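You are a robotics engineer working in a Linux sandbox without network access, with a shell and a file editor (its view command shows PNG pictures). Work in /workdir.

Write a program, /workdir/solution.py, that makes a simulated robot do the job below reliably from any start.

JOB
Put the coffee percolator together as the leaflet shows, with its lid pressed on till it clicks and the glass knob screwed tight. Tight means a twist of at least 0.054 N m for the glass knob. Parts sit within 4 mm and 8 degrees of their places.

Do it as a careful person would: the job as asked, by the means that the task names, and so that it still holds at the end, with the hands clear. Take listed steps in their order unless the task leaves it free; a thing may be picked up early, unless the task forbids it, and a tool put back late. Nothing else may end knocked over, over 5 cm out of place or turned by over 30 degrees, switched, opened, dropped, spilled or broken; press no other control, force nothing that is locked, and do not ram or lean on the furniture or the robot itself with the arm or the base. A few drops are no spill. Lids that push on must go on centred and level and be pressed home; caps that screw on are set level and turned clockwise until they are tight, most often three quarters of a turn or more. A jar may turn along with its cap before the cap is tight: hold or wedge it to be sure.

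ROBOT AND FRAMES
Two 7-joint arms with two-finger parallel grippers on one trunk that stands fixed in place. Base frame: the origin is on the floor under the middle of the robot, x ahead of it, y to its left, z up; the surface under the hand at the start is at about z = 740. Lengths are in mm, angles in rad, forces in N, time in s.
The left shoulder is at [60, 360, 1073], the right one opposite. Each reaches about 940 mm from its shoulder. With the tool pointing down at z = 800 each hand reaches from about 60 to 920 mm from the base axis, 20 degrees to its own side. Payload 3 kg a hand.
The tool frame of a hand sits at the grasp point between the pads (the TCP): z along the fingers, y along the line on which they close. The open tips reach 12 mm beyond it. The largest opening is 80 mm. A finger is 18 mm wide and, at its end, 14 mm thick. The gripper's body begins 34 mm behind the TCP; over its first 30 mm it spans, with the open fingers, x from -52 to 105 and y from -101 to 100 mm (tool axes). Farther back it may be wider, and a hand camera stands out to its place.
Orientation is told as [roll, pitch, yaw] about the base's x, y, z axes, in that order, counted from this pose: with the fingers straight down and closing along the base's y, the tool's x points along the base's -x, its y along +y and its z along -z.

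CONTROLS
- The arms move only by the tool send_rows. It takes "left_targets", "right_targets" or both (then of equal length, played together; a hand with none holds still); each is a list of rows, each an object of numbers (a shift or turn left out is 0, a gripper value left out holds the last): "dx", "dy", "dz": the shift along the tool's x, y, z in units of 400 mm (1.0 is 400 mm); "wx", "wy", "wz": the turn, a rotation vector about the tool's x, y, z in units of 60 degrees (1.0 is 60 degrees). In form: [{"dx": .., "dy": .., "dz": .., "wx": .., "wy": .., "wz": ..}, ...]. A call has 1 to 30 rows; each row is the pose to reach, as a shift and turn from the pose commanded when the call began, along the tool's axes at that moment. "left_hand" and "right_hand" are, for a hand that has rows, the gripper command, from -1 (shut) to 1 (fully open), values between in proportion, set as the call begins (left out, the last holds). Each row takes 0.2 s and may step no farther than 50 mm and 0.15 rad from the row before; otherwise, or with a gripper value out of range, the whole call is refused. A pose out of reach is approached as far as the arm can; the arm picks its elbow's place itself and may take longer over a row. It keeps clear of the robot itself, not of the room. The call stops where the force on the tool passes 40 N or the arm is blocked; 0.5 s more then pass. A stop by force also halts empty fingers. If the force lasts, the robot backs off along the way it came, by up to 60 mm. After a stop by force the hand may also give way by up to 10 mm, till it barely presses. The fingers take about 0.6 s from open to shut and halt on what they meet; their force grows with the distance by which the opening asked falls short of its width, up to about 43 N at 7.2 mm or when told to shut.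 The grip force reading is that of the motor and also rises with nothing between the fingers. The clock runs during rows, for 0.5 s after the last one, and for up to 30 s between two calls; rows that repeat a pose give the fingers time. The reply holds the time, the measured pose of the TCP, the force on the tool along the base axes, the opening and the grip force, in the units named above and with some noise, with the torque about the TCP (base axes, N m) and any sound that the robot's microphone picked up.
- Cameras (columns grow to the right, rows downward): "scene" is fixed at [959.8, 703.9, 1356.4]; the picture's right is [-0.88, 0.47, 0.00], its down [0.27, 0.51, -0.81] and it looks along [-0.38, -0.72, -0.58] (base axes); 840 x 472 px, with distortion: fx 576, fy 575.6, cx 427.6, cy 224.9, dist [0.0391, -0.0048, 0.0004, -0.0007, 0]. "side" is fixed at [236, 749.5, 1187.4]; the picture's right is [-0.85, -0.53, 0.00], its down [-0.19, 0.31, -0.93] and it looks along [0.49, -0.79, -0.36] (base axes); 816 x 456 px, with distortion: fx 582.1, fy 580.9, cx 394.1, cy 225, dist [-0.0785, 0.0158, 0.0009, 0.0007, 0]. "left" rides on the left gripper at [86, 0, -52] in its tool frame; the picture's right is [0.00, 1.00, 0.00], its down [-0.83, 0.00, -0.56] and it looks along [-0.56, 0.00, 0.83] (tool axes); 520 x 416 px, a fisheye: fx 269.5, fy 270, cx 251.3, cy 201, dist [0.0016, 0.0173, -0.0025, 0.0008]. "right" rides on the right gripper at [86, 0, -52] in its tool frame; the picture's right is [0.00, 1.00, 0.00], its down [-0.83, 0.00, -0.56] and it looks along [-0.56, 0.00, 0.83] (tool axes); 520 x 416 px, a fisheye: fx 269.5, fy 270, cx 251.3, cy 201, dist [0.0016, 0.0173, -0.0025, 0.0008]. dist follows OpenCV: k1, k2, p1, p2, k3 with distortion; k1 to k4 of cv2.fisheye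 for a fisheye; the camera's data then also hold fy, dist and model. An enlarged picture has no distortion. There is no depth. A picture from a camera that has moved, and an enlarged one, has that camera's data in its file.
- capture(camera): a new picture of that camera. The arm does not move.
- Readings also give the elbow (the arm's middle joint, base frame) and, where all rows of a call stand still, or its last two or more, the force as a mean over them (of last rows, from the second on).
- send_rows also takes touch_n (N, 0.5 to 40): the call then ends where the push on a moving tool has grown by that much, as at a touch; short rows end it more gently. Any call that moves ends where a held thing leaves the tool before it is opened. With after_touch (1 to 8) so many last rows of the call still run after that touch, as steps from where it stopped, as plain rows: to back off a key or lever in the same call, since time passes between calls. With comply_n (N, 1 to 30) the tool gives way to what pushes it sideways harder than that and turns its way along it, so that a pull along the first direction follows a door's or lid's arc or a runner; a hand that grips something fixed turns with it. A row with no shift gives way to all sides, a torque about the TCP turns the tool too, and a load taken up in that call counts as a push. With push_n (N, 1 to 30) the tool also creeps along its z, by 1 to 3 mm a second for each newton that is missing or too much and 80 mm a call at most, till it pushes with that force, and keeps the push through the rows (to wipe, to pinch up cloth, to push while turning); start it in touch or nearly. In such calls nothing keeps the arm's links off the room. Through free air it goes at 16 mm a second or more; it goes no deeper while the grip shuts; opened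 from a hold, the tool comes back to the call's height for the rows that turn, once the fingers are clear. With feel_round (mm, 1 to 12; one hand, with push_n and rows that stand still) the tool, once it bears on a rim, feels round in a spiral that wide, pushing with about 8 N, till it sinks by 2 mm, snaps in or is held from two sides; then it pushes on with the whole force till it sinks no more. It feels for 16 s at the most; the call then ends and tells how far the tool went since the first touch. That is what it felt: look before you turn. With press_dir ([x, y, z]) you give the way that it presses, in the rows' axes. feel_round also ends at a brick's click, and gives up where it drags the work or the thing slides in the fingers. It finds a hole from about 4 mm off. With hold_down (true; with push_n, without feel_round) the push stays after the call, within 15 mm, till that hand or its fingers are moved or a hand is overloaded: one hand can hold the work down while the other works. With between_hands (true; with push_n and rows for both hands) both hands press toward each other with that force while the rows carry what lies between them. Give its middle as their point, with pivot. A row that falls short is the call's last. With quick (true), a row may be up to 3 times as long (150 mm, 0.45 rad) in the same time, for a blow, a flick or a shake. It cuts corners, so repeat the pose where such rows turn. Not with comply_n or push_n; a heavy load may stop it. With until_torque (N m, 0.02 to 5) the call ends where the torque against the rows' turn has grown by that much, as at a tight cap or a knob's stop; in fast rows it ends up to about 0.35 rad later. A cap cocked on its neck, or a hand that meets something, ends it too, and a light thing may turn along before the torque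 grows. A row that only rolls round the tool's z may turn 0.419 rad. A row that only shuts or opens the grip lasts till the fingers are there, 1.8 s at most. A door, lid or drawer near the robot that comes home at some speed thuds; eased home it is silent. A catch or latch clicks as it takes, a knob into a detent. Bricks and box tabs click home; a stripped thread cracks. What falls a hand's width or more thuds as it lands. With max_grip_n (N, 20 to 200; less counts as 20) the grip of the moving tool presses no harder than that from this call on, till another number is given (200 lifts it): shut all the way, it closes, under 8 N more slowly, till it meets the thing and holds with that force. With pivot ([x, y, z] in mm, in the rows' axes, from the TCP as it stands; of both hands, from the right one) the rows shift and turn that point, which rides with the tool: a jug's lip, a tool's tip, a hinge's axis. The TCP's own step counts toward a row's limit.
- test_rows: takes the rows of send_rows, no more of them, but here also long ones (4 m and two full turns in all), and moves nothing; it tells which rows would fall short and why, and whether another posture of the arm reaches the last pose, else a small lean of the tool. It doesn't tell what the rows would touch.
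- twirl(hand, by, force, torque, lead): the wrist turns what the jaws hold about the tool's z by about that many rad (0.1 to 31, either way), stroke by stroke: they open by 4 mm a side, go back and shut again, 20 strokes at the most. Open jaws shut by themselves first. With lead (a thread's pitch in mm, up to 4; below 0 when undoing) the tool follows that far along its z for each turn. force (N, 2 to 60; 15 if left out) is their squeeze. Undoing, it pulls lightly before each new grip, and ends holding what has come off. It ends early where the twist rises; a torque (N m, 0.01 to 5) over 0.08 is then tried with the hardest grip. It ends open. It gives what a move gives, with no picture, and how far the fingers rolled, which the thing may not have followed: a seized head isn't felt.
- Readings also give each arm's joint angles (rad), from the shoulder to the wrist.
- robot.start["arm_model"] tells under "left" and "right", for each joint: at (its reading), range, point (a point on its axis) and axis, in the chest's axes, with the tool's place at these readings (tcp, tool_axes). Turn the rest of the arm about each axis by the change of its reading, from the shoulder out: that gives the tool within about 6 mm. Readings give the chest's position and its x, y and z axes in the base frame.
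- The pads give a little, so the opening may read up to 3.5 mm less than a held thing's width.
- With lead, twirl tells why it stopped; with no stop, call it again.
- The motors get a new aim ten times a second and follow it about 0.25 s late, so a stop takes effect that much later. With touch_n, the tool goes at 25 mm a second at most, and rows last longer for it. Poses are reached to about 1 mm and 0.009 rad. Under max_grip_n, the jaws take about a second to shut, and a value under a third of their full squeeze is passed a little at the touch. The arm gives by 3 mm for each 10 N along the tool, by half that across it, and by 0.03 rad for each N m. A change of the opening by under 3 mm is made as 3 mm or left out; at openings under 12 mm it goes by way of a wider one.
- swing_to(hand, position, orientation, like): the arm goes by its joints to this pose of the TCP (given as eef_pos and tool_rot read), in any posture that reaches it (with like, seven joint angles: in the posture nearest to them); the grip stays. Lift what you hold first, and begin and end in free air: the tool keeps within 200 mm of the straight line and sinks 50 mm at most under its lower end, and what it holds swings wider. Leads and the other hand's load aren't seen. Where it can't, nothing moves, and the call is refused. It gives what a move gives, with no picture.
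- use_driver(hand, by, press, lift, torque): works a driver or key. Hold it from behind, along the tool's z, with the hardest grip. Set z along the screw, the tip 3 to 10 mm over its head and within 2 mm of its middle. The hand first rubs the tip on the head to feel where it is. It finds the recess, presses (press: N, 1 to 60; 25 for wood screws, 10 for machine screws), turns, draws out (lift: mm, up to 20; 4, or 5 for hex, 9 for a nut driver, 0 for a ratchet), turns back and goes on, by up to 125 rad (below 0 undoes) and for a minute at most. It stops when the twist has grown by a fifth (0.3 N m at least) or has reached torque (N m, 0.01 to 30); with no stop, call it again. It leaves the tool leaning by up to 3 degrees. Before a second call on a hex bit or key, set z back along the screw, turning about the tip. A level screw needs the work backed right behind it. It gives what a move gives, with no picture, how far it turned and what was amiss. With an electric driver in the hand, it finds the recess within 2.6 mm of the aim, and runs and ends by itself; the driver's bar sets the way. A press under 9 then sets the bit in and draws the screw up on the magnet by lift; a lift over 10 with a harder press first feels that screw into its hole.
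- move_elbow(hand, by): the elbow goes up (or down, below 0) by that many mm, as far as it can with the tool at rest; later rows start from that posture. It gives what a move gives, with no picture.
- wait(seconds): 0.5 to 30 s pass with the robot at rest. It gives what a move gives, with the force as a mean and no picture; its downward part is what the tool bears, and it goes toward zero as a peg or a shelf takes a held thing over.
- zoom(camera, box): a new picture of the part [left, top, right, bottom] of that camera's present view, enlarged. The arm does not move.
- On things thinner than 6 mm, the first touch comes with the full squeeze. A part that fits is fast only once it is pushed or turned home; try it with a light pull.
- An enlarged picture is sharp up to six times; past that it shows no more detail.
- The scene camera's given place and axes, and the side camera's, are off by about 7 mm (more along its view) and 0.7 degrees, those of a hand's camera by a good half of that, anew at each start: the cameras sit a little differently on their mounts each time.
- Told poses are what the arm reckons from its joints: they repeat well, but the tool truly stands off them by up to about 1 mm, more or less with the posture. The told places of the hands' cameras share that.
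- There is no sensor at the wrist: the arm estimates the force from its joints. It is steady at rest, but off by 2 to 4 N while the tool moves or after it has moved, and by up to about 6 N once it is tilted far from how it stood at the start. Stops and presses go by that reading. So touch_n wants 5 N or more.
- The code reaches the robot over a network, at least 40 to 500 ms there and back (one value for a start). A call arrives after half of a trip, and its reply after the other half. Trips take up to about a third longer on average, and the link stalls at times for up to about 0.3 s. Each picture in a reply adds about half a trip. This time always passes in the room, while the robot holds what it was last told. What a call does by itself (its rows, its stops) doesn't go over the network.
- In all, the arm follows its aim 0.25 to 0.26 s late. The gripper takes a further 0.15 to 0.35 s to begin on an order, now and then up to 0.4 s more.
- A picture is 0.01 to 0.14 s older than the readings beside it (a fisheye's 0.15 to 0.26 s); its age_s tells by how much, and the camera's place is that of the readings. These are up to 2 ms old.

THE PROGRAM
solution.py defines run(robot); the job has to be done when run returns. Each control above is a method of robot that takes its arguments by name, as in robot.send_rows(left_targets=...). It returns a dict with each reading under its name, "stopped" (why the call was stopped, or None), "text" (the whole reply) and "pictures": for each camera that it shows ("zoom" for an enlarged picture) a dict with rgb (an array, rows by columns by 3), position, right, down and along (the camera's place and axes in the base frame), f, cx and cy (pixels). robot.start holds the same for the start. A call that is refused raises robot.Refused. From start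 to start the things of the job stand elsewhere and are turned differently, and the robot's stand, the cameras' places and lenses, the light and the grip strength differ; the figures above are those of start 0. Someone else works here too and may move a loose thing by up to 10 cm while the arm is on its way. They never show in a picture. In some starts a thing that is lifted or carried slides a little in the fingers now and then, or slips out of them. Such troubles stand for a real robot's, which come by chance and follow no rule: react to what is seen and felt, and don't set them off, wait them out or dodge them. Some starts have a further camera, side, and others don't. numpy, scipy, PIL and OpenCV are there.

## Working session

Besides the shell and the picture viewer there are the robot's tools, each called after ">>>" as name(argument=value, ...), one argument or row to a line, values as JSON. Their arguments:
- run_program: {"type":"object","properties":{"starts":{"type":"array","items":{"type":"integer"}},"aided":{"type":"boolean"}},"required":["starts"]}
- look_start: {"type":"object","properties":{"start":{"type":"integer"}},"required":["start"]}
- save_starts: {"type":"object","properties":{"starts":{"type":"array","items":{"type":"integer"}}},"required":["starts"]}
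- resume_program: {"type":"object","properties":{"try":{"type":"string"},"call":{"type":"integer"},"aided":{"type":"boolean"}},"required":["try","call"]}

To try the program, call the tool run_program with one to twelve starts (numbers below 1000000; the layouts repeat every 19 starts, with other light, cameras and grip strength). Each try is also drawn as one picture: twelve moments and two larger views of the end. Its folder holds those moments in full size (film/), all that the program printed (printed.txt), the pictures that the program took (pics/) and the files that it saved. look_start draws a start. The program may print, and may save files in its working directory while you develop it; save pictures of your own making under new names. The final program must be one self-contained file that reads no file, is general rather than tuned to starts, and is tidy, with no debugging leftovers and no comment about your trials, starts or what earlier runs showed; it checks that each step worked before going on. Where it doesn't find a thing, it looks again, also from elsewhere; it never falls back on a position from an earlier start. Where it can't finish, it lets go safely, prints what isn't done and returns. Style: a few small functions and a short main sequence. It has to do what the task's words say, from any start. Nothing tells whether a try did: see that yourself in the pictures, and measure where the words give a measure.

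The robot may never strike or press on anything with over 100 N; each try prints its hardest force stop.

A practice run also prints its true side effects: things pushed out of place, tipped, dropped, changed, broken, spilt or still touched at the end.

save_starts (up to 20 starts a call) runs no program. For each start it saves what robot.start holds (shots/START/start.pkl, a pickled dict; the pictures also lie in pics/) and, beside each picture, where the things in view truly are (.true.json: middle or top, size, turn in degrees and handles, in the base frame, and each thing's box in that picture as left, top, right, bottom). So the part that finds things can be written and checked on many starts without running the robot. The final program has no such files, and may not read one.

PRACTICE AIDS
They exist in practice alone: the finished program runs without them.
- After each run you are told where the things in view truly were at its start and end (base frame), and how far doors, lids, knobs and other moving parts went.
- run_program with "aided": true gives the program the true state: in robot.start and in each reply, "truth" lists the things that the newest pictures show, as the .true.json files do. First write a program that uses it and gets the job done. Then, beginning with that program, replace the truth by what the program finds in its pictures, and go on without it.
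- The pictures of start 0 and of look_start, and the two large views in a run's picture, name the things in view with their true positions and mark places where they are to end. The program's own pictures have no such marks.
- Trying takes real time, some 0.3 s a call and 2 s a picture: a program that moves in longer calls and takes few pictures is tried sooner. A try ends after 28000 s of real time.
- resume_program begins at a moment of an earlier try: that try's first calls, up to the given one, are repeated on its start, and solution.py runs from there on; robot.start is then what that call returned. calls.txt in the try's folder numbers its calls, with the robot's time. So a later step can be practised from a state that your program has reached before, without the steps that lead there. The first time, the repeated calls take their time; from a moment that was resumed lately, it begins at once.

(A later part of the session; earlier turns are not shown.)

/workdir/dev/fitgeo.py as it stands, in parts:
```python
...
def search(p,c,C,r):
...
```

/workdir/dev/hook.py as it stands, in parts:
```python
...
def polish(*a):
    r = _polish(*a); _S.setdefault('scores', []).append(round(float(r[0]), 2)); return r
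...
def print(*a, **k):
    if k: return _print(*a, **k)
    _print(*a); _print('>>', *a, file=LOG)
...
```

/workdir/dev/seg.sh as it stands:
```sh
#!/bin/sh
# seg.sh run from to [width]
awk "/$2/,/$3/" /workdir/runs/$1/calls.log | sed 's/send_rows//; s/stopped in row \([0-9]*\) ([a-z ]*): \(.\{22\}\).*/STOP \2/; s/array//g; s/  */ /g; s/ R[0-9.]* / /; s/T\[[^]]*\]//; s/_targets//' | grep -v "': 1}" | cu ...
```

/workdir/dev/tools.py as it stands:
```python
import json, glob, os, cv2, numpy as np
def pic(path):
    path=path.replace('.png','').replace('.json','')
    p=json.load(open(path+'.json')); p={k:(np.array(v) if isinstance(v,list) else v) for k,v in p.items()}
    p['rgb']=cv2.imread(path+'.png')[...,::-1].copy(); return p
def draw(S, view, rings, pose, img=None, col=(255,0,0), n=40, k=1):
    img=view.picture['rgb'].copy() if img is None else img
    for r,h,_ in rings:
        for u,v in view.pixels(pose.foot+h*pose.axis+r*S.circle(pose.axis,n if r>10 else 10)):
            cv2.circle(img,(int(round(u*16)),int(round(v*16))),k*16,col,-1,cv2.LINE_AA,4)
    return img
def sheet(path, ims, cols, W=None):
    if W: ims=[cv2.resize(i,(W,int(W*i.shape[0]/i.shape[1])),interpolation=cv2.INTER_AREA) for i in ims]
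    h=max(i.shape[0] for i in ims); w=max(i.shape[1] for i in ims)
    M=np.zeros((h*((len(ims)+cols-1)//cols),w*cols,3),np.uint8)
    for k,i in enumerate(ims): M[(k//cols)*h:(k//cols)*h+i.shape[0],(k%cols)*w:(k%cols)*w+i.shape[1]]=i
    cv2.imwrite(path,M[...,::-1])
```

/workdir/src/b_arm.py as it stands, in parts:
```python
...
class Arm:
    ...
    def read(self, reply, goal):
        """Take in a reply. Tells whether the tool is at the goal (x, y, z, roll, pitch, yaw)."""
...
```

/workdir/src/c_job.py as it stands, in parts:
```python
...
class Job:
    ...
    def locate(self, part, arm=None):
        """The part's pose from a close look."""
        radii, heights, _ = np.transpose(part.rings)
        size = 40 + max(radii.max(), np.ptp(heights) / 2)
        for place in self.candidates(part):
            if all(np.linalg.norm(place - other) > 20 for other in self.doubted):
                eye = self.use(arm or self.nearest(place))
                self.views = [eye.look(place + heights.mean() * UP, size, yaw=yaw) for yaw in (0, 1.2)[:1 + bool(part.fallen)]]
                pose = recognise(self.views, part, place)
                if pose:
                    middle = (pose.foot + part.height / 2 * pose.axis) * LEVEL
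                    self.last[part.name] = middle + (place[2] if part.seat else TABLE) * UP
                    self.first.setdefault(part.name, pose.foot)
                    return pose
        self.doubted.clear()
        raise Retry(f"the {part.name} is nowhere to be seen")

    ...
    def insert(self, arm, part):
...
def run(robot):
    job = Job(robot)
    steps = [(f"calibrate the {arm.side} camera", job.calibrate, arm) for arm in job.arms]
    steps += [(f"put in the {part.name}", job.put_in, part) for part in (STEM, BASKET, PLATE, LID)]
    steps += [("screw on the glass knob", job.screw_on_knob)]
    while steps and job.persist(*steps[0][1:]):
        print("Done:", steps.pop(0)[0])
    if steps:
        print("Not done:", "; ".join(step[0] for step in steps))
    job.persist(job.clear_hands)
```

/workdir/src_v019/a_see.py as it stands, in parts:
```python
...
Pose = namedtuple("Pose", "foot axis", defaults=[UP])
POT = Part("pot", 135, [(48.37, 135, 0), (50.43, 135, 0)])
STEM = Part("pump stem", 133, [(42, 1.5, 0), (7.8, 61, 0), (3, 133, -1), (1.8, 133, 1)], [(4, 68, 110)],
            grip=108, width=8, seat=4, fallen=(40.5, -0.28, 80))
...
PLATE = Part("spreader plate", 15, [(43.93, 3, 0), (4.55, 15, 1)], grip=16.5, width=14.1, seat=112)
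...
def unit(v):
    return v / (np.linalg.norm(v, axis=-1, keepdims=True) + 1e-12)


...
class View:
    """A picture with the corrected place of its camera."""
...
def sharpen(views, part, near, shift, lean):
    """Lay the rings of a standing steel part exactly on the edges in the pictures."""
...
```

View /workdir/dev/a.png

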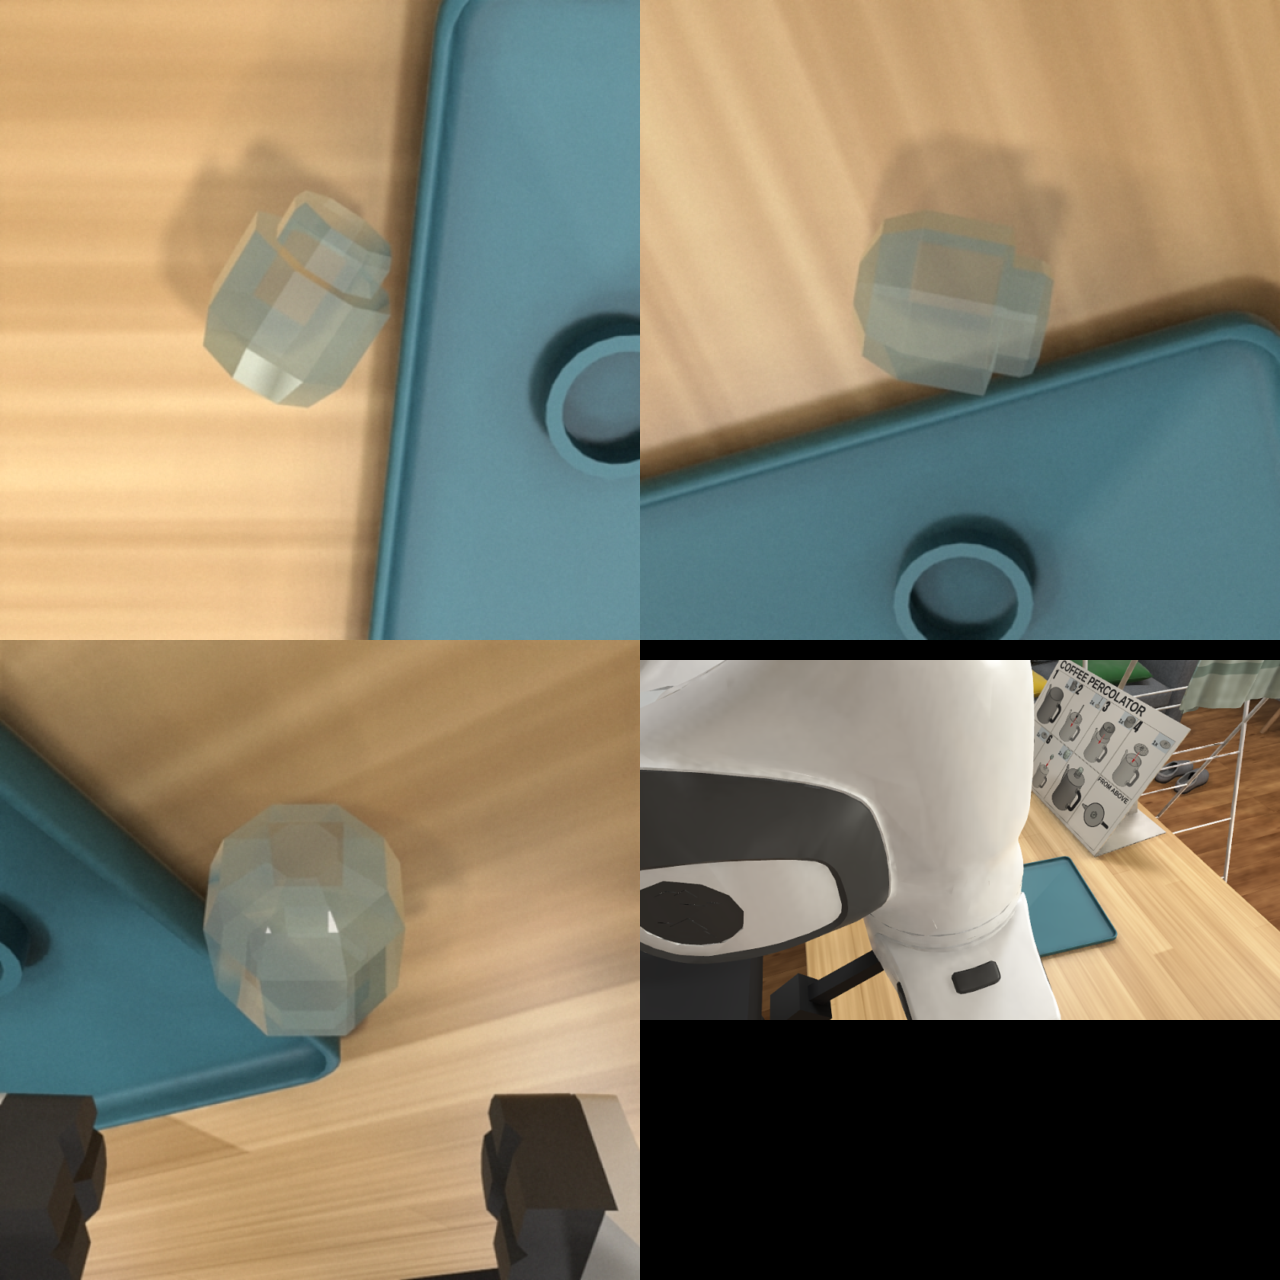

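```bash
cd /workdir && cat > dev/replay.py <<'E'
import sys,glob,re,os,importlib.util; sys.path.insert(0,'/workdir/dev')
from tools import *
def load():
    src=''.join(open(f'/workdir/src/{n}.py').read() for n in ('a_see','b_arm','c_job'))
    import types; m=types.ModuleType('S'); exec(compile(src,'S','exec'),m.__dict__); return m
S=load()
np.set_printoptions(precision=2,suppress=True,linewidth=160)
def nums(s): return np.array([float(x) for x in re.findall(r'-?\d+\.?\d*(?:e-?\d+)?',s)])
PARTS={p.name:p for p in (S.STEM,S.BASKET,S.PLATE,S.LID,S.KNOB,S.STEM_TIP,S.POT)}
def fits(run):
    """yield dict(who, part, views, line, found, tcp, angles)"""
    L=open(f'/workdir/runs/{run}/calls.log').read().split('\n')
    Z=sorted(glob.glob(f'/workdir/runs/{run}/pics/*_zoom.png'),key=lambda p:int(os.path.basename(p).split('_')[0]))
    mounts={'left':np.zeros(6),'right':np.zeros(6)}; k=0; last=[]; tcp=None
    for l in L:
        m=re.match(r'\s+MOUNT (\w+) (.*)',l)
        if m: mounts[m[1]]=nums(m[2])
        m=re.search(r'\| t[\d.]+ (\[.*?\]) (\[.*?\])',l)
        if m: tcp,ang=nums(m[1]),nums(m[2])
        m=re.match(r"#\d+ R\S+ zoom \{'camera': '(\w+)'",l)
        if m: last.append((Z[k],mounts[m[1]])); k+=1
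        m=re.match(r'\s+FIT (\w+) (.*?) \[(.*?)\] \((.*)',l)
        if m:
            n=2 if m[1]=='recognise' and m[2] in('pump stem','glass knob') else 1
            a=re.findall(r'array\((\[.*?\])\)',m[4])
            t=re.search(r'truth (\[.*?\]) t(\d+)',l)
            yield dict(who=m[1],part=PARTS[m[2]],files=last[-n:],line=re.sub(r'\s+',' ',l.replace('array','')),scores=nums(m[3]),
                       found=None if 'None' in m[4] else S.Pose(nums(a[0]),S.unit(nums(a[1]))),guess=nums(a[0]),tcp=tcp,ang=ang,truth=(nums(t[1]),int(t[2])) if t else None,run=run)
def views(f): return [S.View(pic(p),m) for p,m in f['files']]
RUNS=[os.path.basename(r) for r in sorted(glob.glob('/workdir/runs/0*')) if int(os.path.basename(r)[:3])>=18 and os.path.exists(r+'/calls.log')]
E
cat > dev/t_p.py <<'E'
from replay import *
ims=[]
for run in ('019_start65','019_start67','020_start78','019_start66'):
    f=[f for f in fits(run) if f['who']=='study_load' and f['part'] is S.PLATE][0]
    V=views(f); g=S.Pose(f['tcp']-16.5*S.UP)
    print(run,f['line'][:110])
    for lean in (0.01,0.05,0.15):
        sc,p=S.polish(V,S.PLATE,g,(6,3,5),lean); q=S.sharpen(V,S.PLATE,p,(6,3,5),lean); print('  ',lean,round(sc,2),p.foot,p.axis*100,'|',q.foot,q.axis*100)
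    ims.append(draw(S,V[0],S.PLATE.rings,f['found'],k=2))
sheet('dev/a.png',ims,2,700)
E
python3 dev/t_p.py
```

```text
019_start65  FIT study_load spreader plate [0.6, 0.39, 0.33, 0.14] (([671.6, 5. , 937.8]), ([-12.8, -1.1, 99.2])) [[0.5, 0
   0.01 0.64 [670.75   5.02 937.51] [ -0.72  -0.63 100.  ] | [670.77   4.79 937.46] [ -0.79   0.53 100.  ]
   0.05 0.63 [670.99   4.86 937.31] [-0.79 -0.98 99.99] | [670.75   4.79 937.37] [ -0.34   0.67 100.  ]
   0.15 0.57 [672.16   4.88 937.45] [-13.95   1.28  99.01] | [671.79   4.89 937.67] [-13.62  -0.18  99.07]
019_start67  FIT study_load spreader plate [0.7, 0.37, 0.27, 0.23] (([672.5, 53.3, 938.8]), ([-5.4, 0.5, 99.9])) [[0.5, 0.
   0.01 0.77 [672.75  53.36 938.24] [  0.6   -0.28 100.  ] | [672.83  53.31 938.25] [  0.18   0.19 100.  ]
   0.05 0.74 [673.76  53.33 937.63] [-2.12  0.61 99.98] | [672.99  53.3  938.2 ] [ -0.48   0.23 100.  ]
   0.15 0.75 [673.68  53.37 937.53] [-0.78  0.94 99.99] | [672.84  53.3  938.24] [  0.11   0.3  100.  ]
020_start78  FIT study_load spreader plate [0.69, 0.42, 0.32, 0.13] (([750.6, 23.7, 938.6]), ([-7. , 0.7, 99.7])) [[0.6, 0
   0.01 0.71 [751.37  23.99 937.58] [-1.   -0.23 99.99] | [750.93  23.76 937.87] [ -0.22   0.15 100.  ]
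   0.05 0.67 [751.89  23.93 937.23] [-3.07  0.62 99.95] | [751.13  23.76 937.81] [ -0.77   0.3  100.  ]
   0.15 0.71 [751.46  23.95 937.56] [ -0.92   0.27 100.  ] | [750.91  23.74 937.88] [ -0.15   0.33 100.  ]
019_start66  FIT study_load spreader plate [0.64, 0.36, 0.27, 0.16] (([649.6, 42.9, 938.1]), ([ -0.1, 0.1, 100. ])) [[0.7,
   0.01 0.65 [649.41  42.87 937.83] [ 0.55  0.86 99.99] | [649.48  42.9  938.05] [  0.24   0.09 100.  ]
   0.05 0.63 [649.99  42.57 937.84] [-1.43  0.79 99.99] | [649.76  42.92 938.01] [ -0.77  -0.02 100.  ]
   0.15 0.64 [649.67  43.09 937.78] [ 0.14  1.18 99.99] | [649.57  42.92 938.03] [ -0.09   0.1  100.  ]
```

View /workdir/dev/a.png

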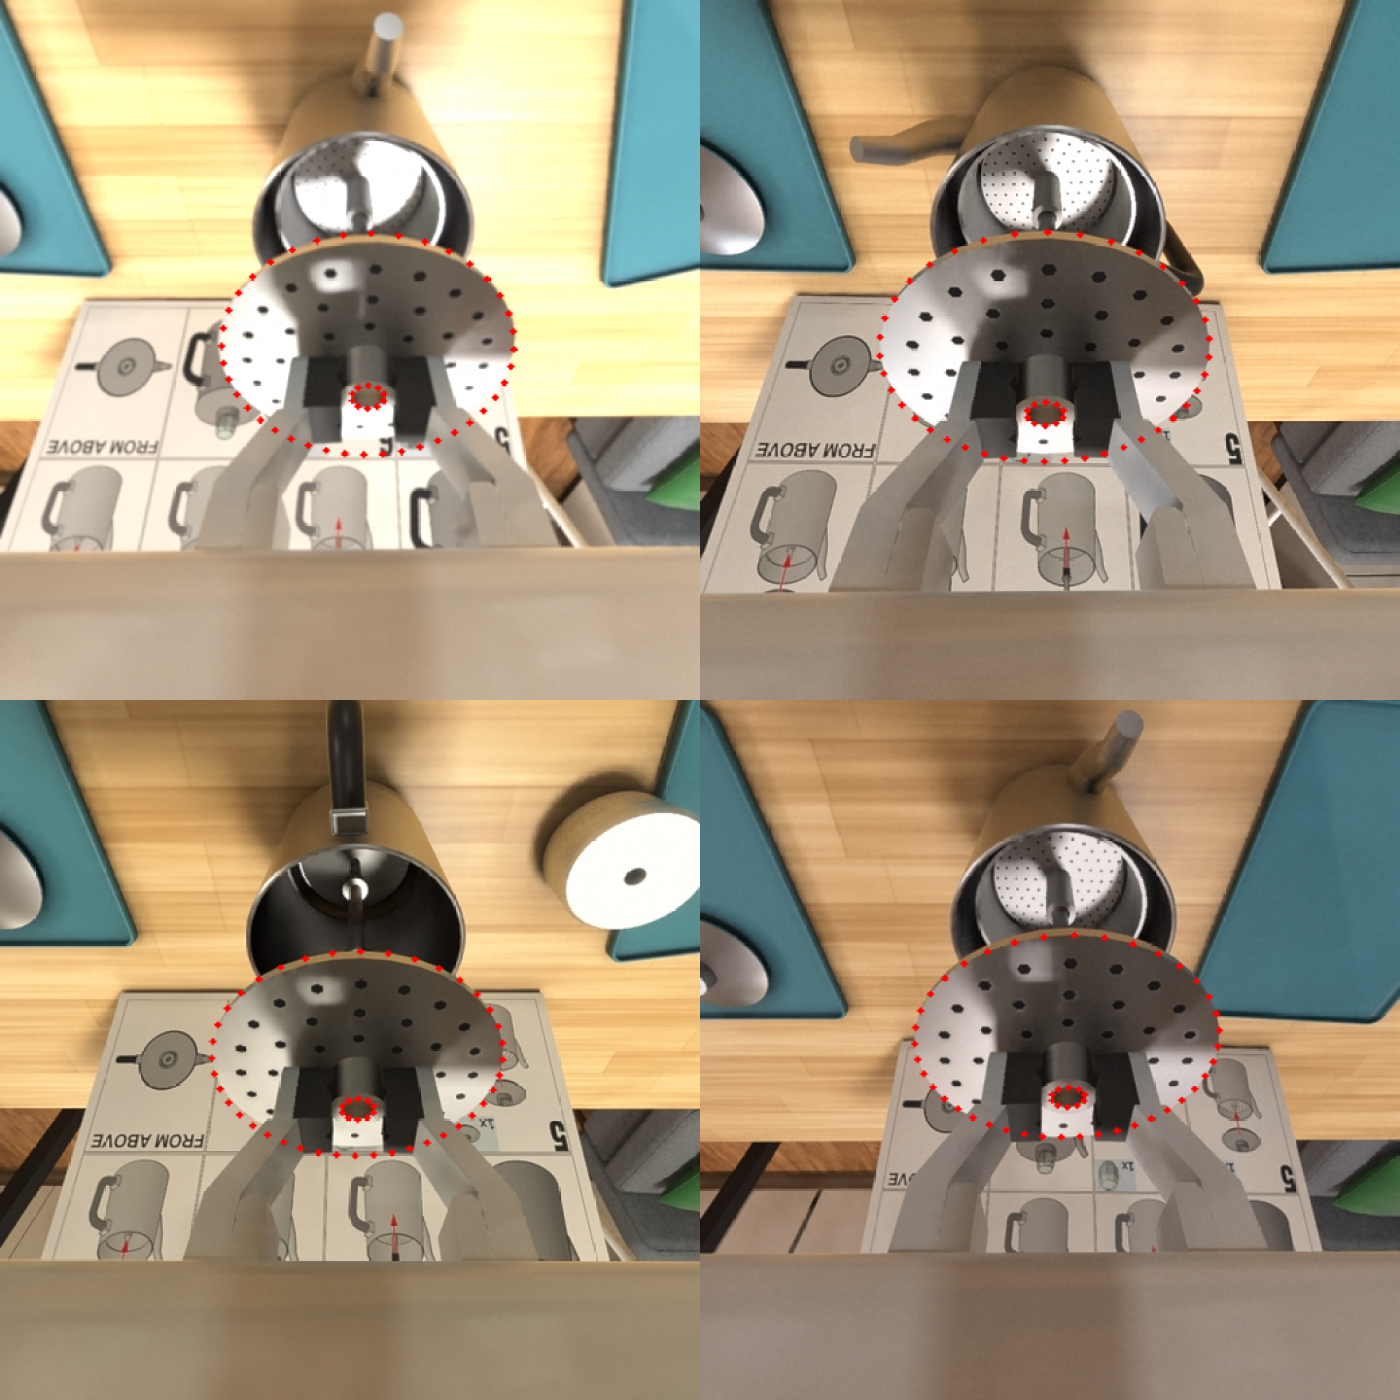

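```bash
cd /workdir && dev/seg.sh 020_start79 'FIT recognise pump stem .0.14, 0.66' 'XXX' 260 | head -14; echo; dev/seg.sh 020_start80 'TEST DROP pump' 'Done: put in the pump' 170 | grep -v 'zoom\|capture' | awk '/FIT recognise pump stem .*\(\(/{f=1} f||/FIT/' | cut -c1-170 | head -70
```

```text
 FIT recognise pump stem [0.14, 0.66] (([398.8, 330.5, 780.8]), ([ 94.8, 16.8, -27.1])) [[0.5, 0.8, 0.0, 0.3], [0.3, 0.6, 0.0, 0.0]] truth [464. 342. 695.] t107 y97.0
#217 {'left': 20, 'left_hand': -0.25} | t385.0 [474.0, 345.8, 977.6] [0.002, -0.27, 3.013] F[-0.7, 0.1, -0.1]  w30.0 g0.0 
#218 {'left': 4, 'left_hand': -0.25} | t385.9 [472.6, 346.5, 978.7] [0.002, -0.27, 3.021] F[1.8, 2.0, -1.3]  w30.0 g0.0 
#219 {'left': 4, 'left_hand': -0.25} | t386.8 [472.9, 347.5, 978.6] [0.002, -0.27, 3.021] F[1.4, 0.6, -1.4]  w30.0 g0.1 
>> Trying again: the left hand didn't get to its place
#220 {'left': 20} | t391.4 [469.2, 342.5, 984.7] [-0.004, -0.057, 0.693] F[-0.8, -1.1, -0.4]  w30.0 g0.0 
#221 {'left': 7} | t393.4 [468.1, 341.8, 986.3] [-0.005, 0.004, -0.002] F[-0.1, -0.9, -1.3]  w30.0 g0.0 
#223 zoom {'camera': 'left', 'box': [136, 19, 367, 251]}
#224 {'left': 11} | t397.4 [464.4, 348.0, 985.9] [-0.005, 0.006, 1.201] F[0.4, -0.8, -0.1]  w30.0 g0.0 
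#226 zoom {'camera': 'left', 'box': [136, 19, 368, 251]}
 FIT recognise pump stem [0.13, 0.65] (([398.6, 330.1, 780.8]), ([ 94.8, 16.9, -27. ])) [[0.4, 0.8, 0.0, 0.3], [0.3, 0.7, 0.1, 0.0]] truth [464. 342. 695.] t107 y97.0
#227 {'left': 20, 'left_hand': -0.25} | t404.4 [472.7, 345.3, 978.1] [0.007, -0.267, 3.011] F[1.1, 1.8, -1.0]  w30.0 g0.1 
#228 {'left': 4, 'left_hand': -0.25} | t405.3 [472.5, 345.2, 978.2] [0.007, -0.269, 3.02] F[1.1, 1.3, -0.9]  w30.0 g0.0 
#229 {'left': 4, 'left_hand': -0.25} | t406.2 [471.8, 346.4, 978.0] [0.007, -0.267, 3.02] F[1.3, 0.6, -0.2]  w30.0 g0.1 

 FIT recognise pump stem [0.05, 0.22] ('None', ([586., 420., 744.])) truth [709. 298. 742.] t8 y-166.0
 FIT recognise pump stem [0.18, 0.26] ('None', ([664., 89., 748.])) truth [709. 298. 742.] t8 y-166.0
 FIT recognise pump stem [0.3, 0.22] ('None', ([710., 289., 744.])) truth [709. 298. 742.] t8 y-166.0
 FIT recognise pump stem [0.1, 0.2] ('None', ([816., 79., 744.])) truth [709. 298. 742.] t8 y-166.0
 FIT recognise pump stem [0.22, 0.29] ('None', ([898., 7., 744.])) truth [709. 298. 742.] t8 y-166.0
 FIT recognise pump stem [0.18, 0.31] ('None', ([ 697., -152., 744.])) truth [709. 298. 742.] t8 y-166.0
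 FIT recognise pump stem [0.2, 0.33] ('None', ([697., 359., 744.])) truth [709. 298. 742.] t8 y-166.0
 FIT recognise pump stem [0.39, 0.26] ('None', ([710., 291., 744.])) truth [709. 298. 742.] t8 y-166.0
 FIT recognise pump stem [0.35, 0.3] ('None', ([709., 289., 744.])) truth [709. 298. 742.] t8 y-166.0
 FIT recognise pump stem [0.13, 0.21] ('None', ([914., -32., 744.])) truth [709. 298. 742.] t8 y-166.0
 FIT recognise pump stem [0.18, 0.28] ('None', ([652., 186., 744.])) truth [709. 298. 742.] t8 y-166.0
 FIT recognise pump stem [0.35, 0.24] ('None', ([708., 288., 744.])) truth [709. 298. 742.] t8 y-166.0
 FIT recognise pump stem [0.18, 0.31] ('None', ([ 704., -160., 744.])) truth [709. 298. 742.] t8 y-166.0
 FIT recognise pump stem [0.14, 0.26] ('None', ([673., 288., 744.])) truth [709. 298. 742.] t8 y-166.0
 FIT recognise pump stem [0.2, 0.34] ('None', ([652., 188., 744.])) truth [709. 298. 742.] t8 y-166.0
 FIT recognise pump stem [0.38, 0.26] ('None', ([710., 290., 744.])) truth [709. 298. 742.] t8 y-166.0
 FIT recognise pump stem [0.09, 0.33] ('None', ([734., 368., 744.])) truth [709. 298. 742.] t8 y-166.0
 FIT recognise pump stem [0.3, 0.37] ('None', ([702., 394., 744.])) truth [709. 298. 742.] t8 y-166.0
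 FIT recognise pump stem [0.28, 0.32] ('None', ([658., 403., 744.])) truth [709. 298. 742.] t8 y-166.0
 FIT recognise pump stem [0.68, 0.33] (([708. , 289.3, 749.3]), ([ 1.7, 13.3, 99.1])) [[0.9, 0.5, 0.4, 1.0], [0.9, 0.3, 0.0, 1.0]] truth [709. 298. 742.] t8 y-166.0
#226 {'left': 21, 'left_hand': -0.25} | t463.7 [710.8, 303.7, 966.2] [0.007, -0.152, -1.197] F[0.4, -0.5, 0.9]  w30.1 g0.1 
#227 {'touch_n': 10, 'left': 8} | t467.7 [710.3, 303.7, 896.8] [0.005, -0.152, -1.204] F[1.2, -1.5, 1.2]  w30.1 g0.0 
 FIT pick pump stem [0.76] (([707.8, 289.4, 749.9]), ([ 1.7, 14. , 99. ])) [[0.9, 0.7, 0.1, 1.0]] truth [709. 298. 742.] t8 y-166.0
#230 {'left': 2} | t471.1 [710.3, 304.2, 897.0] [0.005, -0.152, -1.204] F[0.6, -1.3, 1.1]  w30.1 g0.0 
#231 {'left': 2} | t472.4 [710.4, 304.2, 897.0] [0.005, -0.152, -1.204] F[0.6, -1.4, 1.0]  w30.1 g0.1 
#232 {'left': 2} | t473.8 [709.4, 304.9, 896.9] [0.005, -0.152, -1.204] F[0.8, -1.6, 1.4]  w30.1 g0.0 
#233 {'touch_n': 8, 'left': 7} | t476.6 [709.9, 304.8, 857.0] [0.005, -0.152, -1.204] F[0.3, 0.9, 0.9]  w30.1 g0.1 
#234 {'left': 6, 'left_hand': -1.0} | t479.4 [709.8, 304.4, 858.7] [0.0, -0.152, -1.203] F[-0.3, 0.3, 3.4]  w7.9 g31.2 
#235 {'left': 5} | t481.3 [709.5, 304.3, 882.0] [0.005, -0.152, -1.204] F[-0.8, 0.5, -0.9]  w7.9 g30.5 
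#236 {'left': 8} | t483.8 [708.4, 305.0, 1040.8] [0.005, -0.152, -1.203] F[0.8, -0.4, -0.3]  w7.9 g31.4 
#237 {'left': 12} | t487.2 [671.6, 243.7, 1029.0] [0.002, -0.003, -0.002] F[0.2, -0.2, 0.0]  w7.9 g30.7 
 FIT recognise pot [0.89] (([686. , 106.9, 739.3]), ([ -0.2, 0.5, 100. ])) [[0.9, 0.8]] truth [685.5 107.4 740. ] t0 y108.0
#240 {'left': 5} | t491.1 [686.5, 107.0, 1028.9] [0.0, -0.002, -0.002] F[0.0, -0.2, -0.1]  w7.9 g31.4 
 FIT study_load pump stem [0.53, 0.4, 0.32, 0.25] (([683.7, 106.1, 919.6]), ([ 3.1, 0.4, 100. ])) [[0.8, 0.7, 0.0, 1.0]] truth [685. 107. 918.] t2 y-99.0
#243 {'left': 2} | t495.3 [685.9, 108.0, 1031.7] [0.0, -0.033, 0.0] F[0.6, 0.2, 0.1]  w7.9 g31.3 
#244 {'touch_n': 10, 'left': 5} | t497.6 [685.8, 108.1, 1000.4] [0.0, -0.033, 0.0] F[1.2, -1.6, 1.3]  w7.9 g31.1 
#245 {'left': 2} | t499.0 [685.8, 108.1, 1000.3] [0.0, -0.033, 0.0] F[1.2, -1.6, 1.5]  w7.7 g31.5 
#246 {'left': 2} | t500.3 [685.8, 108.1, 1000.3] [0.0, -0.033, 0.0] F[1.1, -1.6, 1.4]  w7.7 g30.9 
#247 {'left': 2} | t501.7 [685.8, 108.1, 1000.3] [0.0, -0.033, 0.0] F[1.1, -1.6, 1.5]  w7.7 g31.3 
#248 {'left': 2} | t503.0 [684.3, 108.2, 1000.4] [0.0, -0.033, 0.0] F[1.6, -1.0, 0.8]  w7.7 g30.9 
#249 {'left': 2} | t504.3 [684.3, 108.2, 1000.3] [0.0, -0.033, 0.0] F[1.6, -1.2, 0.9]  w7.7 g30.7 
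#250 {'touch_n': 8, 'left': 21} | t510.8 [685.5, 107.6, 865.2] [0.0, -0.033, 0.0] F[-1.0, -1.0, 1.6]  w7.7 g30.6 
#251 {'left': 2} | t512.2 [685.5, 107.6, 865.3] [0.0, -0.033, 0.0] F[-1.0, -0.9, 1.5]  w7.7 g30.9 
#252 {'left': 2} | t513.5 [685.3, 109.1, 865.3] [0.0, -0.033, 0.0] F[-0.8, -1.4, 0.9]  w7.7 g30.8 
#253 {'left': 2} | t514.9 [685.3, 107.8, 865.0] [0.0, -0.033, 0.0] F[-0.3, -1.1, 0.9]  w7.7 g30.8 
#254 {'touch_n': 8, 'left': 4} | t516.8 [686.1, 109.1, 852.8] [0.0, -0.035, 0.0] F[-0.6, -0.6, 1.6]  w7.7 g30.8 STOP the force on the tool 
#255 {'left': 6, 'left_hand': -0.41} | t519.2 [686.0, 108.9, 852.8] [0.0, -0.035, 0.0] F[-0.7, -0.6, 1.1]  w23.8 g0.1 
#256 {'left': 5} | t521.2 [685.5, 108.6, 877.3] [0.0, -0.035, 0.0] F[0.5, -0.7, 0.3]  w23.8 g0.1 
#257 {'left': 5} | t523.2 [685.7, 108.8, 957.0] [0.0, -0.035, 0.0] F[-0.4, -0.3, 0.4]  w23.8 g0.1 
#258 {'left': 4} | t524.8 [691.4, 106.8, 1038.6] [-0.002, -0.005, 0.0] F[1.5, -0.4, 0.0]  w23.8 g0.0 
 FIT recognise pot [0.89] (([685.3, 108.5, 739. ]), ([ -0.1, -0.4, 100. ])) [[0.9, 0.9]] truth [685.5 107.4 740. ] t0 y108.0
 FIT check tip of the stem [0.97] (([686. , 108.1, 744. ]), ([ -0., 0., 100.])) [[1.0, 1.0]] truth [686. 109. 744.] t0 y-103.0
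>> Done: put in the pump stem
```

```bash
cd /workdir && python3 - <<'E'
import pickle,numpy as np
s=pickle.load(open('shots/0/start.pkl','rb'))
np.set_printoptions(precision=2,suppress=True)
for k in('left','right'):
    m=s['arm_model'][k]
    for kk,v in m.items(): print(k,kk,np.array(v).round(2).tolist())
E
dev/seg.sh 020_start81 'met something on its way' 'XXX' 200 | head -5; grep -n "met something on its way" -B6 runs/020_start81/calls.log | head -12 | cut -c1-260; echo; grep "didn't get to" -B5 runs/020_start78/calls.log | head -7 | cut -c1-330
```

```text
left at [0.0, -0.29, 0.09, 2.26, 0.03, 1.17, 0.07]
left range [[-2.86, 2.86], [-1.73, 1.73], [-2.86, 2.86], [0.1, 3.04], [-2.86, 2.86], [-0.58, 3.12], [-3.65, 2.08]]
left point [[60.0, 360.0, 0.0], [60.0, 360.0, 0.0], [-31.5, 360.2, 302.4], [47.1, 352.9, 326.3], [432.0, 322.2, 254.2], [432.0, 322.2, 254.2], [519.8, 315.7, 147.2]]
left axis [[0.0, 0.0, -1.0], [0.0, 1.0, 0.0], [0.29, -0.0, -0.96], [0.08, 1.0, 0.02], [-0.92, 0.07, 0.39], [0.07, 1.0, 0.0], [-0.0, 0.0, 1.0]]
>> Trying again: the left hand met something on its way
#264 {'left': 2} | t385.6 [645.5, 17.2, 955.6] [-0.003, 0.005, -0.004] F[-0.8, -1.9, -1.6]  w13.0 g30.7 
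#265 {'left': 5} | t387.3 [645.7, 135.5, 1001.4] [0.0, -0.002, -0.003] F[0.7, 0.3, -0.4]  w13.0 g31.2 
#267 zoom {'camera': 'left', 'box': [5, 64, 207, 265]}
 FIT recognise pot [0.89] (([645.6, 17.3, 739.9]), ([ 0.2, 0.3, 100. ])) [[0.9, 0.8]] truth [645. 18.4 740. ] t0 y-3.0
321-#259 R4.8 send_rows {'left_targets': 5} | t380.0 [643.9, 17.7, 954.0] [0.002, -0.002, -0.004] F[-0.4, -1.0, -0.3] T[0.05, 0.2, 0.06] w13.0 g30.9  
322-#260 R1.4 send_rows {'left_targets': 1} | t380.8 [644.0, 18.0, 954.3] [0.002, -0.002, -0.004] F[-0.4, -1.4, 0.0] T[0.09, 0.2, 0.07] w13.0 g31.2  
323-#261 R0.7 zoom {'camera': 'left', 'box': [75, 63, 426, 415]}
324-  FIT study_load spreader plate [0.6, 0.45, 0.39, 0.38] (array([643. ,  18.4, 937.9]), array([-1. ,  4.4, 99.9])) [[0.6, 0.0]]  truth [ 640. -111.  742.] t8 y-129.0
325-#262 R2.8 send_rows {'left_targets': 2} | t382.6 [645.5, 18.0, 955.1] [-0.003, 0.005, -0.004] F[-3.0, -2.0, -1.2] T[0.12, -0.13, 0.01] w13.0 g30.5  
326-#263 R3.3 send_rows {'touch_n': 10, 'left_targets': 6} | t384.6 [645.8, 17.4, 932.4] [-0.003, 0.005, -0.004] F[1.0, -1.3, -1.8] T[0.11, 0.12, 0.02] w13.0 g30.7 stopped in row 4 (left hand): the force on the tool changed by as much as was asked; the command
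327:>> Trying again: the left hand met something on its way
--
334-#268 R3.3 send_rows {'left_targets': 5} | t390.1 [645.2, 17.5, 954.7] [-0.002, -0.002, -0.003] F[1.2, -1.3, 0.0] T[0.06, 0.3, -0.01] w13.0 g30.9  
335-#269 R1.1 send_rows {'left_targets': 1} | t390.9 [645.2, 17.5, 954.5] [0.0, -0.002, -0.003] F[1.2, -1.2, -0.1] T[0.04, 0.31, -0.02] w13.0 g31.3  
336-#270 R0.8 zoom {'camera': 'left', 'box': [77, 62, 429, 415]}
337-  FIT study_load spreader plate [0.57, 0.43, 0.39, 0.31] (array([644.1,  18.3, 938.5]), array([ -1.3,   1.5, 100. ])) [[0.6, 0.1]]  truth [ 640. -111.  742.] t8 y-129.0

  FIT study_load spreader plate [0.64, 0.65, 0.37, 0.2] (array([752.5,  23.6, 934.3]), array([-15.4,  -1.3,  98.8])) [[0.4, 0.5]]  truth [752.  23. 932.] t1 y180.0
#265 R4.2 send_rows {'right_targets': 3} | t431.2 [722.4, 7.0, 965.6] [-0.002, 0.155, 0.0] F[-1.8, -2.9, -0.2] T[0.1, -0.18, -0.25] w13.9 g30.8  
#266 R4.9 send_rows {'touch_n': 10, 'right_targets': 8} | t433.6 [737.3, 15.1, 934.2] [-0.002, 0.154, 0.002] F[-1.2, -2.7, 0.1] T[0.38, -0.22, -0.06] w13.9 g30.4  
#267 R1.4 send_rows {'touch_n': 10, 'right_targets': 4} | t434.4 [738.2, 15.3, 932.5] [0.001, 0.15, 0.0] F[-1.5, -2.6, 1.2] T[0.16, -0.25, -0.13] w13.9 g31.3  
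#268 R1.3 send_rows {'touch_n': 10, 'right_targets': 4} | t435.3 [737.9, 15.5, 929.9] [0.0, 0.152, 0.0] F[-1.2, -1.5, -0.2] T[0.14, -0.25, -0.19] w13.9 g31.0  
>> Trying again: the right hand didn't get to its place
--Traceback (most recent call last):
  File "<stdin>", line 6, in <module>
numpy._core._exceptions._UFuncOutputCastingError: Cannot cast ufunc 'multiply' output from dtype('float64') to dtype('bool') with casting rule 'same_kind'
```

```bash
cd /workdir && for s in 71 73 74 77 80 82; do echo "== $s"; grep "FIT .* glass knob" runs/020_start$s/calls.log | sed 's/array//g; s/  */ /g' | cut -c1-170; done; dev/seg.sh 020_start73 'FIT pick glass knob .0.[23].*t90' 'HANDLE' 170 | grep -v zoom | head -60
```

```text
== 71
 FIT recognise glass knob [0.33, 0.19] (([ 606. , -362.7, 744.7]), ([-1.1, 3.1, 99.9])) [0.24, 0.21] truth [ 606. -362. 744.] t0 y144.0
 FIT pick glass knob [0.38] (([ 606. , -363.2, 745.2]), ([-2.1, 4. , 99.9])) [0.23] truth [ 606. -362. 744.] t0 y144.0
 FIT recognise glass knob [0.35, 0.22] (([ 605.9, -363.6, 744.1]), ([-5. , 4.8, 99.8])) [0.24, 0.21] truth [ 605. -362. 744.] t0 y144.0
 FIT pick glass knob [0.32] (([ 605.9, -363.6, 744.7]), ([-6.9, 6.1, 99.6])) [0.23] truth [ 605. -362. 744.] t0 y144.0
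== 73
 FIT recognise glass knob [0.36, 0.12] (([ 462.7, -287. , 740.4]), ([ 3.6, 3.1, 99.9])) [0.14, 0.16] truth [ 464. -286. 740.] t0 y85.0
 FIT pick glass knob [0.36] (([ 463.7, -286.5, 740.7]), ([ 2.5, 2.2, 99.9])) [0.15] truth [ 464. -286. 740.] t0 y85.0
 FIT recognise glass knob [0.2, 0.19] (([ 479.7, -308.2, 745.5]), ([-14.5, -12.8, 98.1])) [0.23, 0.2] truth [ 479. -312. 734.] t90 y39.0
 FIT pick glass knob [0.19] ('None', ([ 480., -308., 745.])) truth [ 479. -312. 734.] t90 y39.0
 FIT recognise glass knob [0.22, 0.28] (([ 470.1, -298.8, 754.8]), ([ 58.6, -79.6, 14.7])) [0.23, 0.19] truth [ 479. -312. 734.] t90 y39.0
 FIT pick glass knob [0.34] (([ 470.8, -300.6, 755.5]), ([ 60.5, -78.5, 13.2])) [0.43] truth [ 479. -312. 734.] t90 y39.0
== 74
 FIT recognise glass knob [0.36, 0.23] (([ 529.2, -252.4, 745.8]), ([ 5.4, -1. , 99.8])) [-0.01, 0.19] truth [ 530. -253. 744.] t0 y-116.0
 FIT pick glass knob [0.35] (([ 528.6, -253.7, 746.2]), ([ 4.7, -1.8, 99.9])) [0.28] truth [ 530. -253. 744.] t0 y-116.0
 FIT recognise glass knob [0.36, 0.24] (([ 529.9, -252.8, 744.9]), ([ 4.6, -0.7, 99.9])) [-0.11, 0.18] truth [ 531. -253. 744.] t0 y-116.0
 FIT pick glass knob [0.36] (([ 529.6, -253.7, 745.4]), ([ 3.1, -1. , 99.9])) [0.27] truth [ 531. -253. 744.] t0 y-116.0
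== 77
 FIT recognise glass knob [0.3, 0.19] (([ 623.4, -391.7, 744.9]), ([-4.6, -3.8, 99.8])) [0.17, 0.25] truth [ 622. -393. 744.] t0 y128.0
 FIT pick glass knob [0.27] (([ 623.5, -391.6, 745.2]), ([-4.1, -2. , 99.9])) [0.21] truth [ 622. -393. 744.] t0 y128.0
 FIT recognise glass knob [0.11, 0.16] ('None', ([ 627., -409., 744.])) truth [ 682. -229. 744.] t0 y160.0
 FIT recognise glass knob [0.07, 0.08] ('None', ([703., -55., 899.])) truth [ 682. -229. 744.] t0 y160.0
 FIT recognise glass knob [0.33, 0.19] (([ 683. , -229.5, 744.1]), ([-1.4, 3.3, 99.9])) [0.23, 0.12] truth [ 682. -229. 744.] t0 y160.0
 FIT pick glass knob [0.28] (([ 682. , -228.7, 744.2]), ([ 0.5, 2.3, 100. ])) [0.18] truth [ 682. -229. 744.] t0 y160.0
== 80
 FIT recognise glass knob [0.31, 0.18] (([ 536.2, -206.6, 744.3]), ([ -1.9, -0.3, 100. ])) [0.24, 0.2] truth [ 536. -206. 744.] t0 y-108.0
 FIT pick glass knob [0.27] (([ 536.6, -205.8, 744.3]), ([ -1.9, -2.2, 100. ])) [0.2] truth [ 536. -206. 744.] t0 y-108.0
 FIT recognise glass knob [0.3, 0.19] (([ 535.9, -205.9, 744.8]), ([-4.7, -5.9, 99.7])) [0.22, 0.2] truth [ 535. -207. 744.] t0 y-109.0
 FIT pick glass knob [0.26] (([ 534.5, -206.6, 745.1]), ([-3.2, -3.9, 99.9])) [0.17] truth [ 535. -207. 744.] t0 y-109.0
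== 82
 FIT recognise glass knob [0.3, 0.19] (([ 537.4, -172.2, 745.3]), ([-10.8, -8.8, 99. ])) [0.25, 0.23] truth [ 535. -174. 744.] t0 y-99.0
 FIT pick glass knob [0.22] (([ 535.3, -172.2, 745.4]), ([ -8.8, -10. , 99.1])) [0.22] truth [ 535. -174. 744.] t0 y-99.0
 FIT recognise glass knob [0.3, 0.18] (([ 535.7, -172.5, 744.5]), ([-8.1, -6.2, 99.5])) [0.26, 0.22] truth [ 534. -174. 744.] t0 y-99.0
 FIT pick glass knob [0.35] (([ 534.9, -172.5, 745. ]), ([-6.2, -7.1, 99.6])) [0.26] truth [ 534. -174. 744.] t0 y-99.0
 FIT pick glass knob [0.34] (([ 470.8, -300.6, 755.5]), ([ 60.5, -78.5, 13.2])) [0.43] truth [ 479. -312. 734.] t90 y39.0
#349 {'right': 2} | t540.7 [480.9, -313.4, 797.0] [0.004, -0.32, 2.21] F[-0.5, 0.2, 0.5]  w50.1 g0.0 
#350 {'right': 2} | t541.7 [481.7, -314.2, 797.0] [0.004, -0.32, 2.21] F[-0.5, 0.2, 0.6]  w50.1 g0.1 
#351 {'right': 2} | t542.7 [480.8, -313.2, 797.0] [0.004, -0.32, 2.21] F[-0.4, -0.2, 0.6]  w50.1 g0.1 
#352 {'right': 2} | t543.7 [480.9, -313.9, 797.0] [0.004, -0.32, 2.21] F[-0.4, -0.2, 0.7]  w50.1 g0.0 
#353 {'touch_n': 8, 'right': 7} | t546.1 [480.6, -313.8, 757.7] [0.004, -0.321, 2.21] F[0.6, -0.2, 1.0]  w50.1 g0.1 
#354 {'right': 6, 'right_hand': -1.0} | t548.3 [480.6, -313.8, 757.7] [0.004, -0.321, 2.21] F[0.3, -0.7, 1.5]  w27.2 g22.3 
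#355 {'right': 5} | t549.9 [480.8, -313.7, 782.5] [0.004, -0.32, 2.21] F[0.8, 0.4, 0.2]  w27.2 g22.4 
#356 {'right': 9} | t552.3 [482.2, -315.5, 976.8] [0.005, -0.316, 2.21] F[0.3, 0.6, -0.4]  w27.2 g23.2 
#357 {'right': 21} | t557.1 [722.7, -89.0, 1016.1] [0.004, 0.007, 0.005] F[0.6, 0.9, 1.2]  w27.2 g23.0 
 FIT recognise pot [0.87] (([720.9, 30.1, 739.6]), ([ 0.6, 0.3, 100. ])) [[0.9, 1.0, 1.0]] truth [722. 29.6 740. ] t0 y68.0
#360 {'right': 22} | t563.5 [723.0, 30.3, 1016.3] [-0.017, 1.117, -1.58] F[0.8, -0.9, -1.0]  w27.2 g23.1 
#361 {'touch_n': 10, 'right': 10} | t567.8 [721.4, 30.9, 928.6] [-0.017, 1.119, -1.587] F[1.1, 0.4, -0.8]  w27.2 g23.3 
#362 {'right': 2} | t568.8 [721.3, 30.9, 928.6] [-0.017, 1.119, -1.587] F[0.9, 0.2, -0.7]  w27.2 g23.4 
#363 {'right': 2} | t569.8 [721.3, 30.9, 928.6] [-0.017, 1.119, -1.587] F[1.1, 0.4, -0.8]  w27.2 g22.9 
#364 {'right': 2} | t570.8 [721.4, 29.4, 928.6] [-0.017, 1.119, -1.587] F[0.8, 0.5, -0.5]  w27.2 g22.5 
#365 {'right': 2} | t571.8 [721.6, 29.8, 928.4] [-0.017, 1.119, -1.587] F[0.9, 0.3, -1.2]  w27.2 g23.1 
#366 {'right': 2} | t572.9 [721.7, 29.8, 928.5] [-0.017, 1.119, -1.587] F[0.8, 0.4, -0.9]  w27.2 g22.8 
#367 {'touch_n': 8, 'right': 2} | t573.9 [721.1, 30.7, 922.4] [-0.017, 1.119, -1.587] F[1.3, -0.1, -0.9]  w27.2 g23.0 
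#368 {'right': 2} | t574.9 [721.3, 30.5, 922.4] [-0.017, 1.119, -1.587] F[1.6, -0.2, -0.7]  w27.2 g23.1 
#369 {'touch_n': 8, 'right': 4} | t576.2 [721.9, 30.0, 918.3] [-0.007, 1.122, -1.576] F[1.0, -0.4, -0.3]  w27.2 g22.7 STOP the force on the tool 
#370 {'push_n': 8, 'feel_round': 5, 'right': 6} | t580.1 [723.2, 49.5, 921.5] [-0.016, 1.095, -1.583] F[-0.1, -2.9, -2.1]  w27.2 g22.8 STOP it sank and bears agai
>> Trying again: the glass knob stopped 10 mm off its seat
#371 {'right': 5} | t581.7 [723.2, 50.7, 946.9] [-0.007, 1.092, -1.576] F[0.7, -0.2, -2.4]  w27.2 g23.1 
#372 {'right': 2} | t582.7 [723.2, 50.6, 946.7] [-0.009, 1.092, -1.576] F[0.9, -0.2, -2.3]  w27.2 g23.2 
#373 {'right': 4} | t584.1 [723.5, 50.1, 1018.1] [-0.009, 1.092, -1.576] F[0.8, -0.7, -0.6]  w27.2 g23.3 
#374 {'right': 22} | t589.1 [721.0, -86.4, 1018.2] [0.003, 0.004, -0.002] F[-0.4, 0.7, 0.2]  w27.2 g22.9 
 FIT recognise pot [0.88] (([718.5, 26.2, 739.7]), ([ 0.4, 0.2, 100. ])) [[0.8, 1.0, 1.0]] truth [718.9 25.6 740. ] t0 y67.0
#377 {'right': 22} | t595.4 [719.0, 26.7, 1017.9] [-0.009, 1.119, -1.574] F[0.6, -0.4, -2.1]  w27.2 g23.3 
#378 {'touch_n': 10, 'right': 10} | t599.8 [718.9, 27.2, 929.6] [-0.009, 1.119, -1.574] F[-0.4, 0.0, -1.8]  w27.2 g22.9 
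#379 {'right': 2} | t600.8 [719.0, 27.2, 929.7] [-0.009, 1.119, -1.574] F[0.0, 0.0, -2.1]  w27.2 g22.7 
#380 {'right': 2} | t601.8 [719.2, 25.7, 929.7] [-0.009, 1.119, -1.574] F[0.2, 0.3, -1.7]  w27.2 g23.4 
#381 {'right': 2} | t602.8 [718.4, 26.7, 929.7] [-0.009, 1.119, -1.574] F[-0.1, -0.2, -1.6]  w27.2 g23.4 
#382 {'right': 2} | t603.8 [718.4, 26.6, 929.7] [-0.009, 1.119, -1.574] F[-0.2, 0.1, -1.5]  w27.2 g23.6 
#383 {'right': 2} | t604.8 [719.1, 26.2, 929.6] [-0.009, 1.119, -1.574] F[-0.3, 0.2, -1.6]  w27.2 g22.8 
#384 {'touch_n': 8, 'right': 2} | t605.8 [718.8, 26.0, 924.1] [-0.009, 1.119, -1.574] F[-0.1, -0.5, -1.1]  w27.2 g23.6 
#385 {'touch_n': 8, 'right': 4} | t607.2 [719.1, 26.0, 917.4] [-0.002, 1.124, -1.569] F[0.0, -1.0, -1.0]  w27.4 g23.4 STOP the force on the tool 
#386 {'push_n': 8, 'feel_round': 5, 'right': 6} | t612.2 [720.3, 51.5, 917.9] [-0.01, 1.082, -1.583] F[0.4, -2.1, -1.5]  w27.2 g23.5 STOP it sank and bears agai
#387 {'right': 6, 'right_hand': 0.08} | t614.4 [720.2, 51.4, 917.9] [-0.009, 1.082, -1.583] F[0.3, -0.9, -1.3]  w43.1 g0.0 
#388 {'right': 5} | t616.0 [720.5, 51.4, 942.5] [-0.009, 1.082, -1.581] F[0.2, -1.2, -0.8]  w43.1 g0.1 
#389 {'right': 4} | t617.4 [720.3, 51.1, 1017.1] [-0.011, 1.08, -1.581] F[0.9, -0.7, -0.9]  w43.1 g0.0 
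#390 {'right': 22} | t622.5 [420.0, -429.5, 1069.8] [0.003, 0.0, -0.002] F[0.9, 1.2, 1.2]  w43.1 g0.1 
#391 {'left': 16} | t626.5 [723.6, 25.3, 1055.4] [-0.004, -0.002, -0.005] F[-1.3, -0.6, 0.3]  w0.0 g17.7 
 FIT recognise pot [0.82] (([718.6, 42.7, 740.8]), ([ 0.2, 0.3, 100. ])) [[0.9, 0.8, 1.0]] truth [719.1 43.5 740. ] t0 y69.0
 HANDLE 69.9 truth [719.1 43.5 740. ] t0 y69.0 truth [719. 45. 895.] t0 y-117.0
```

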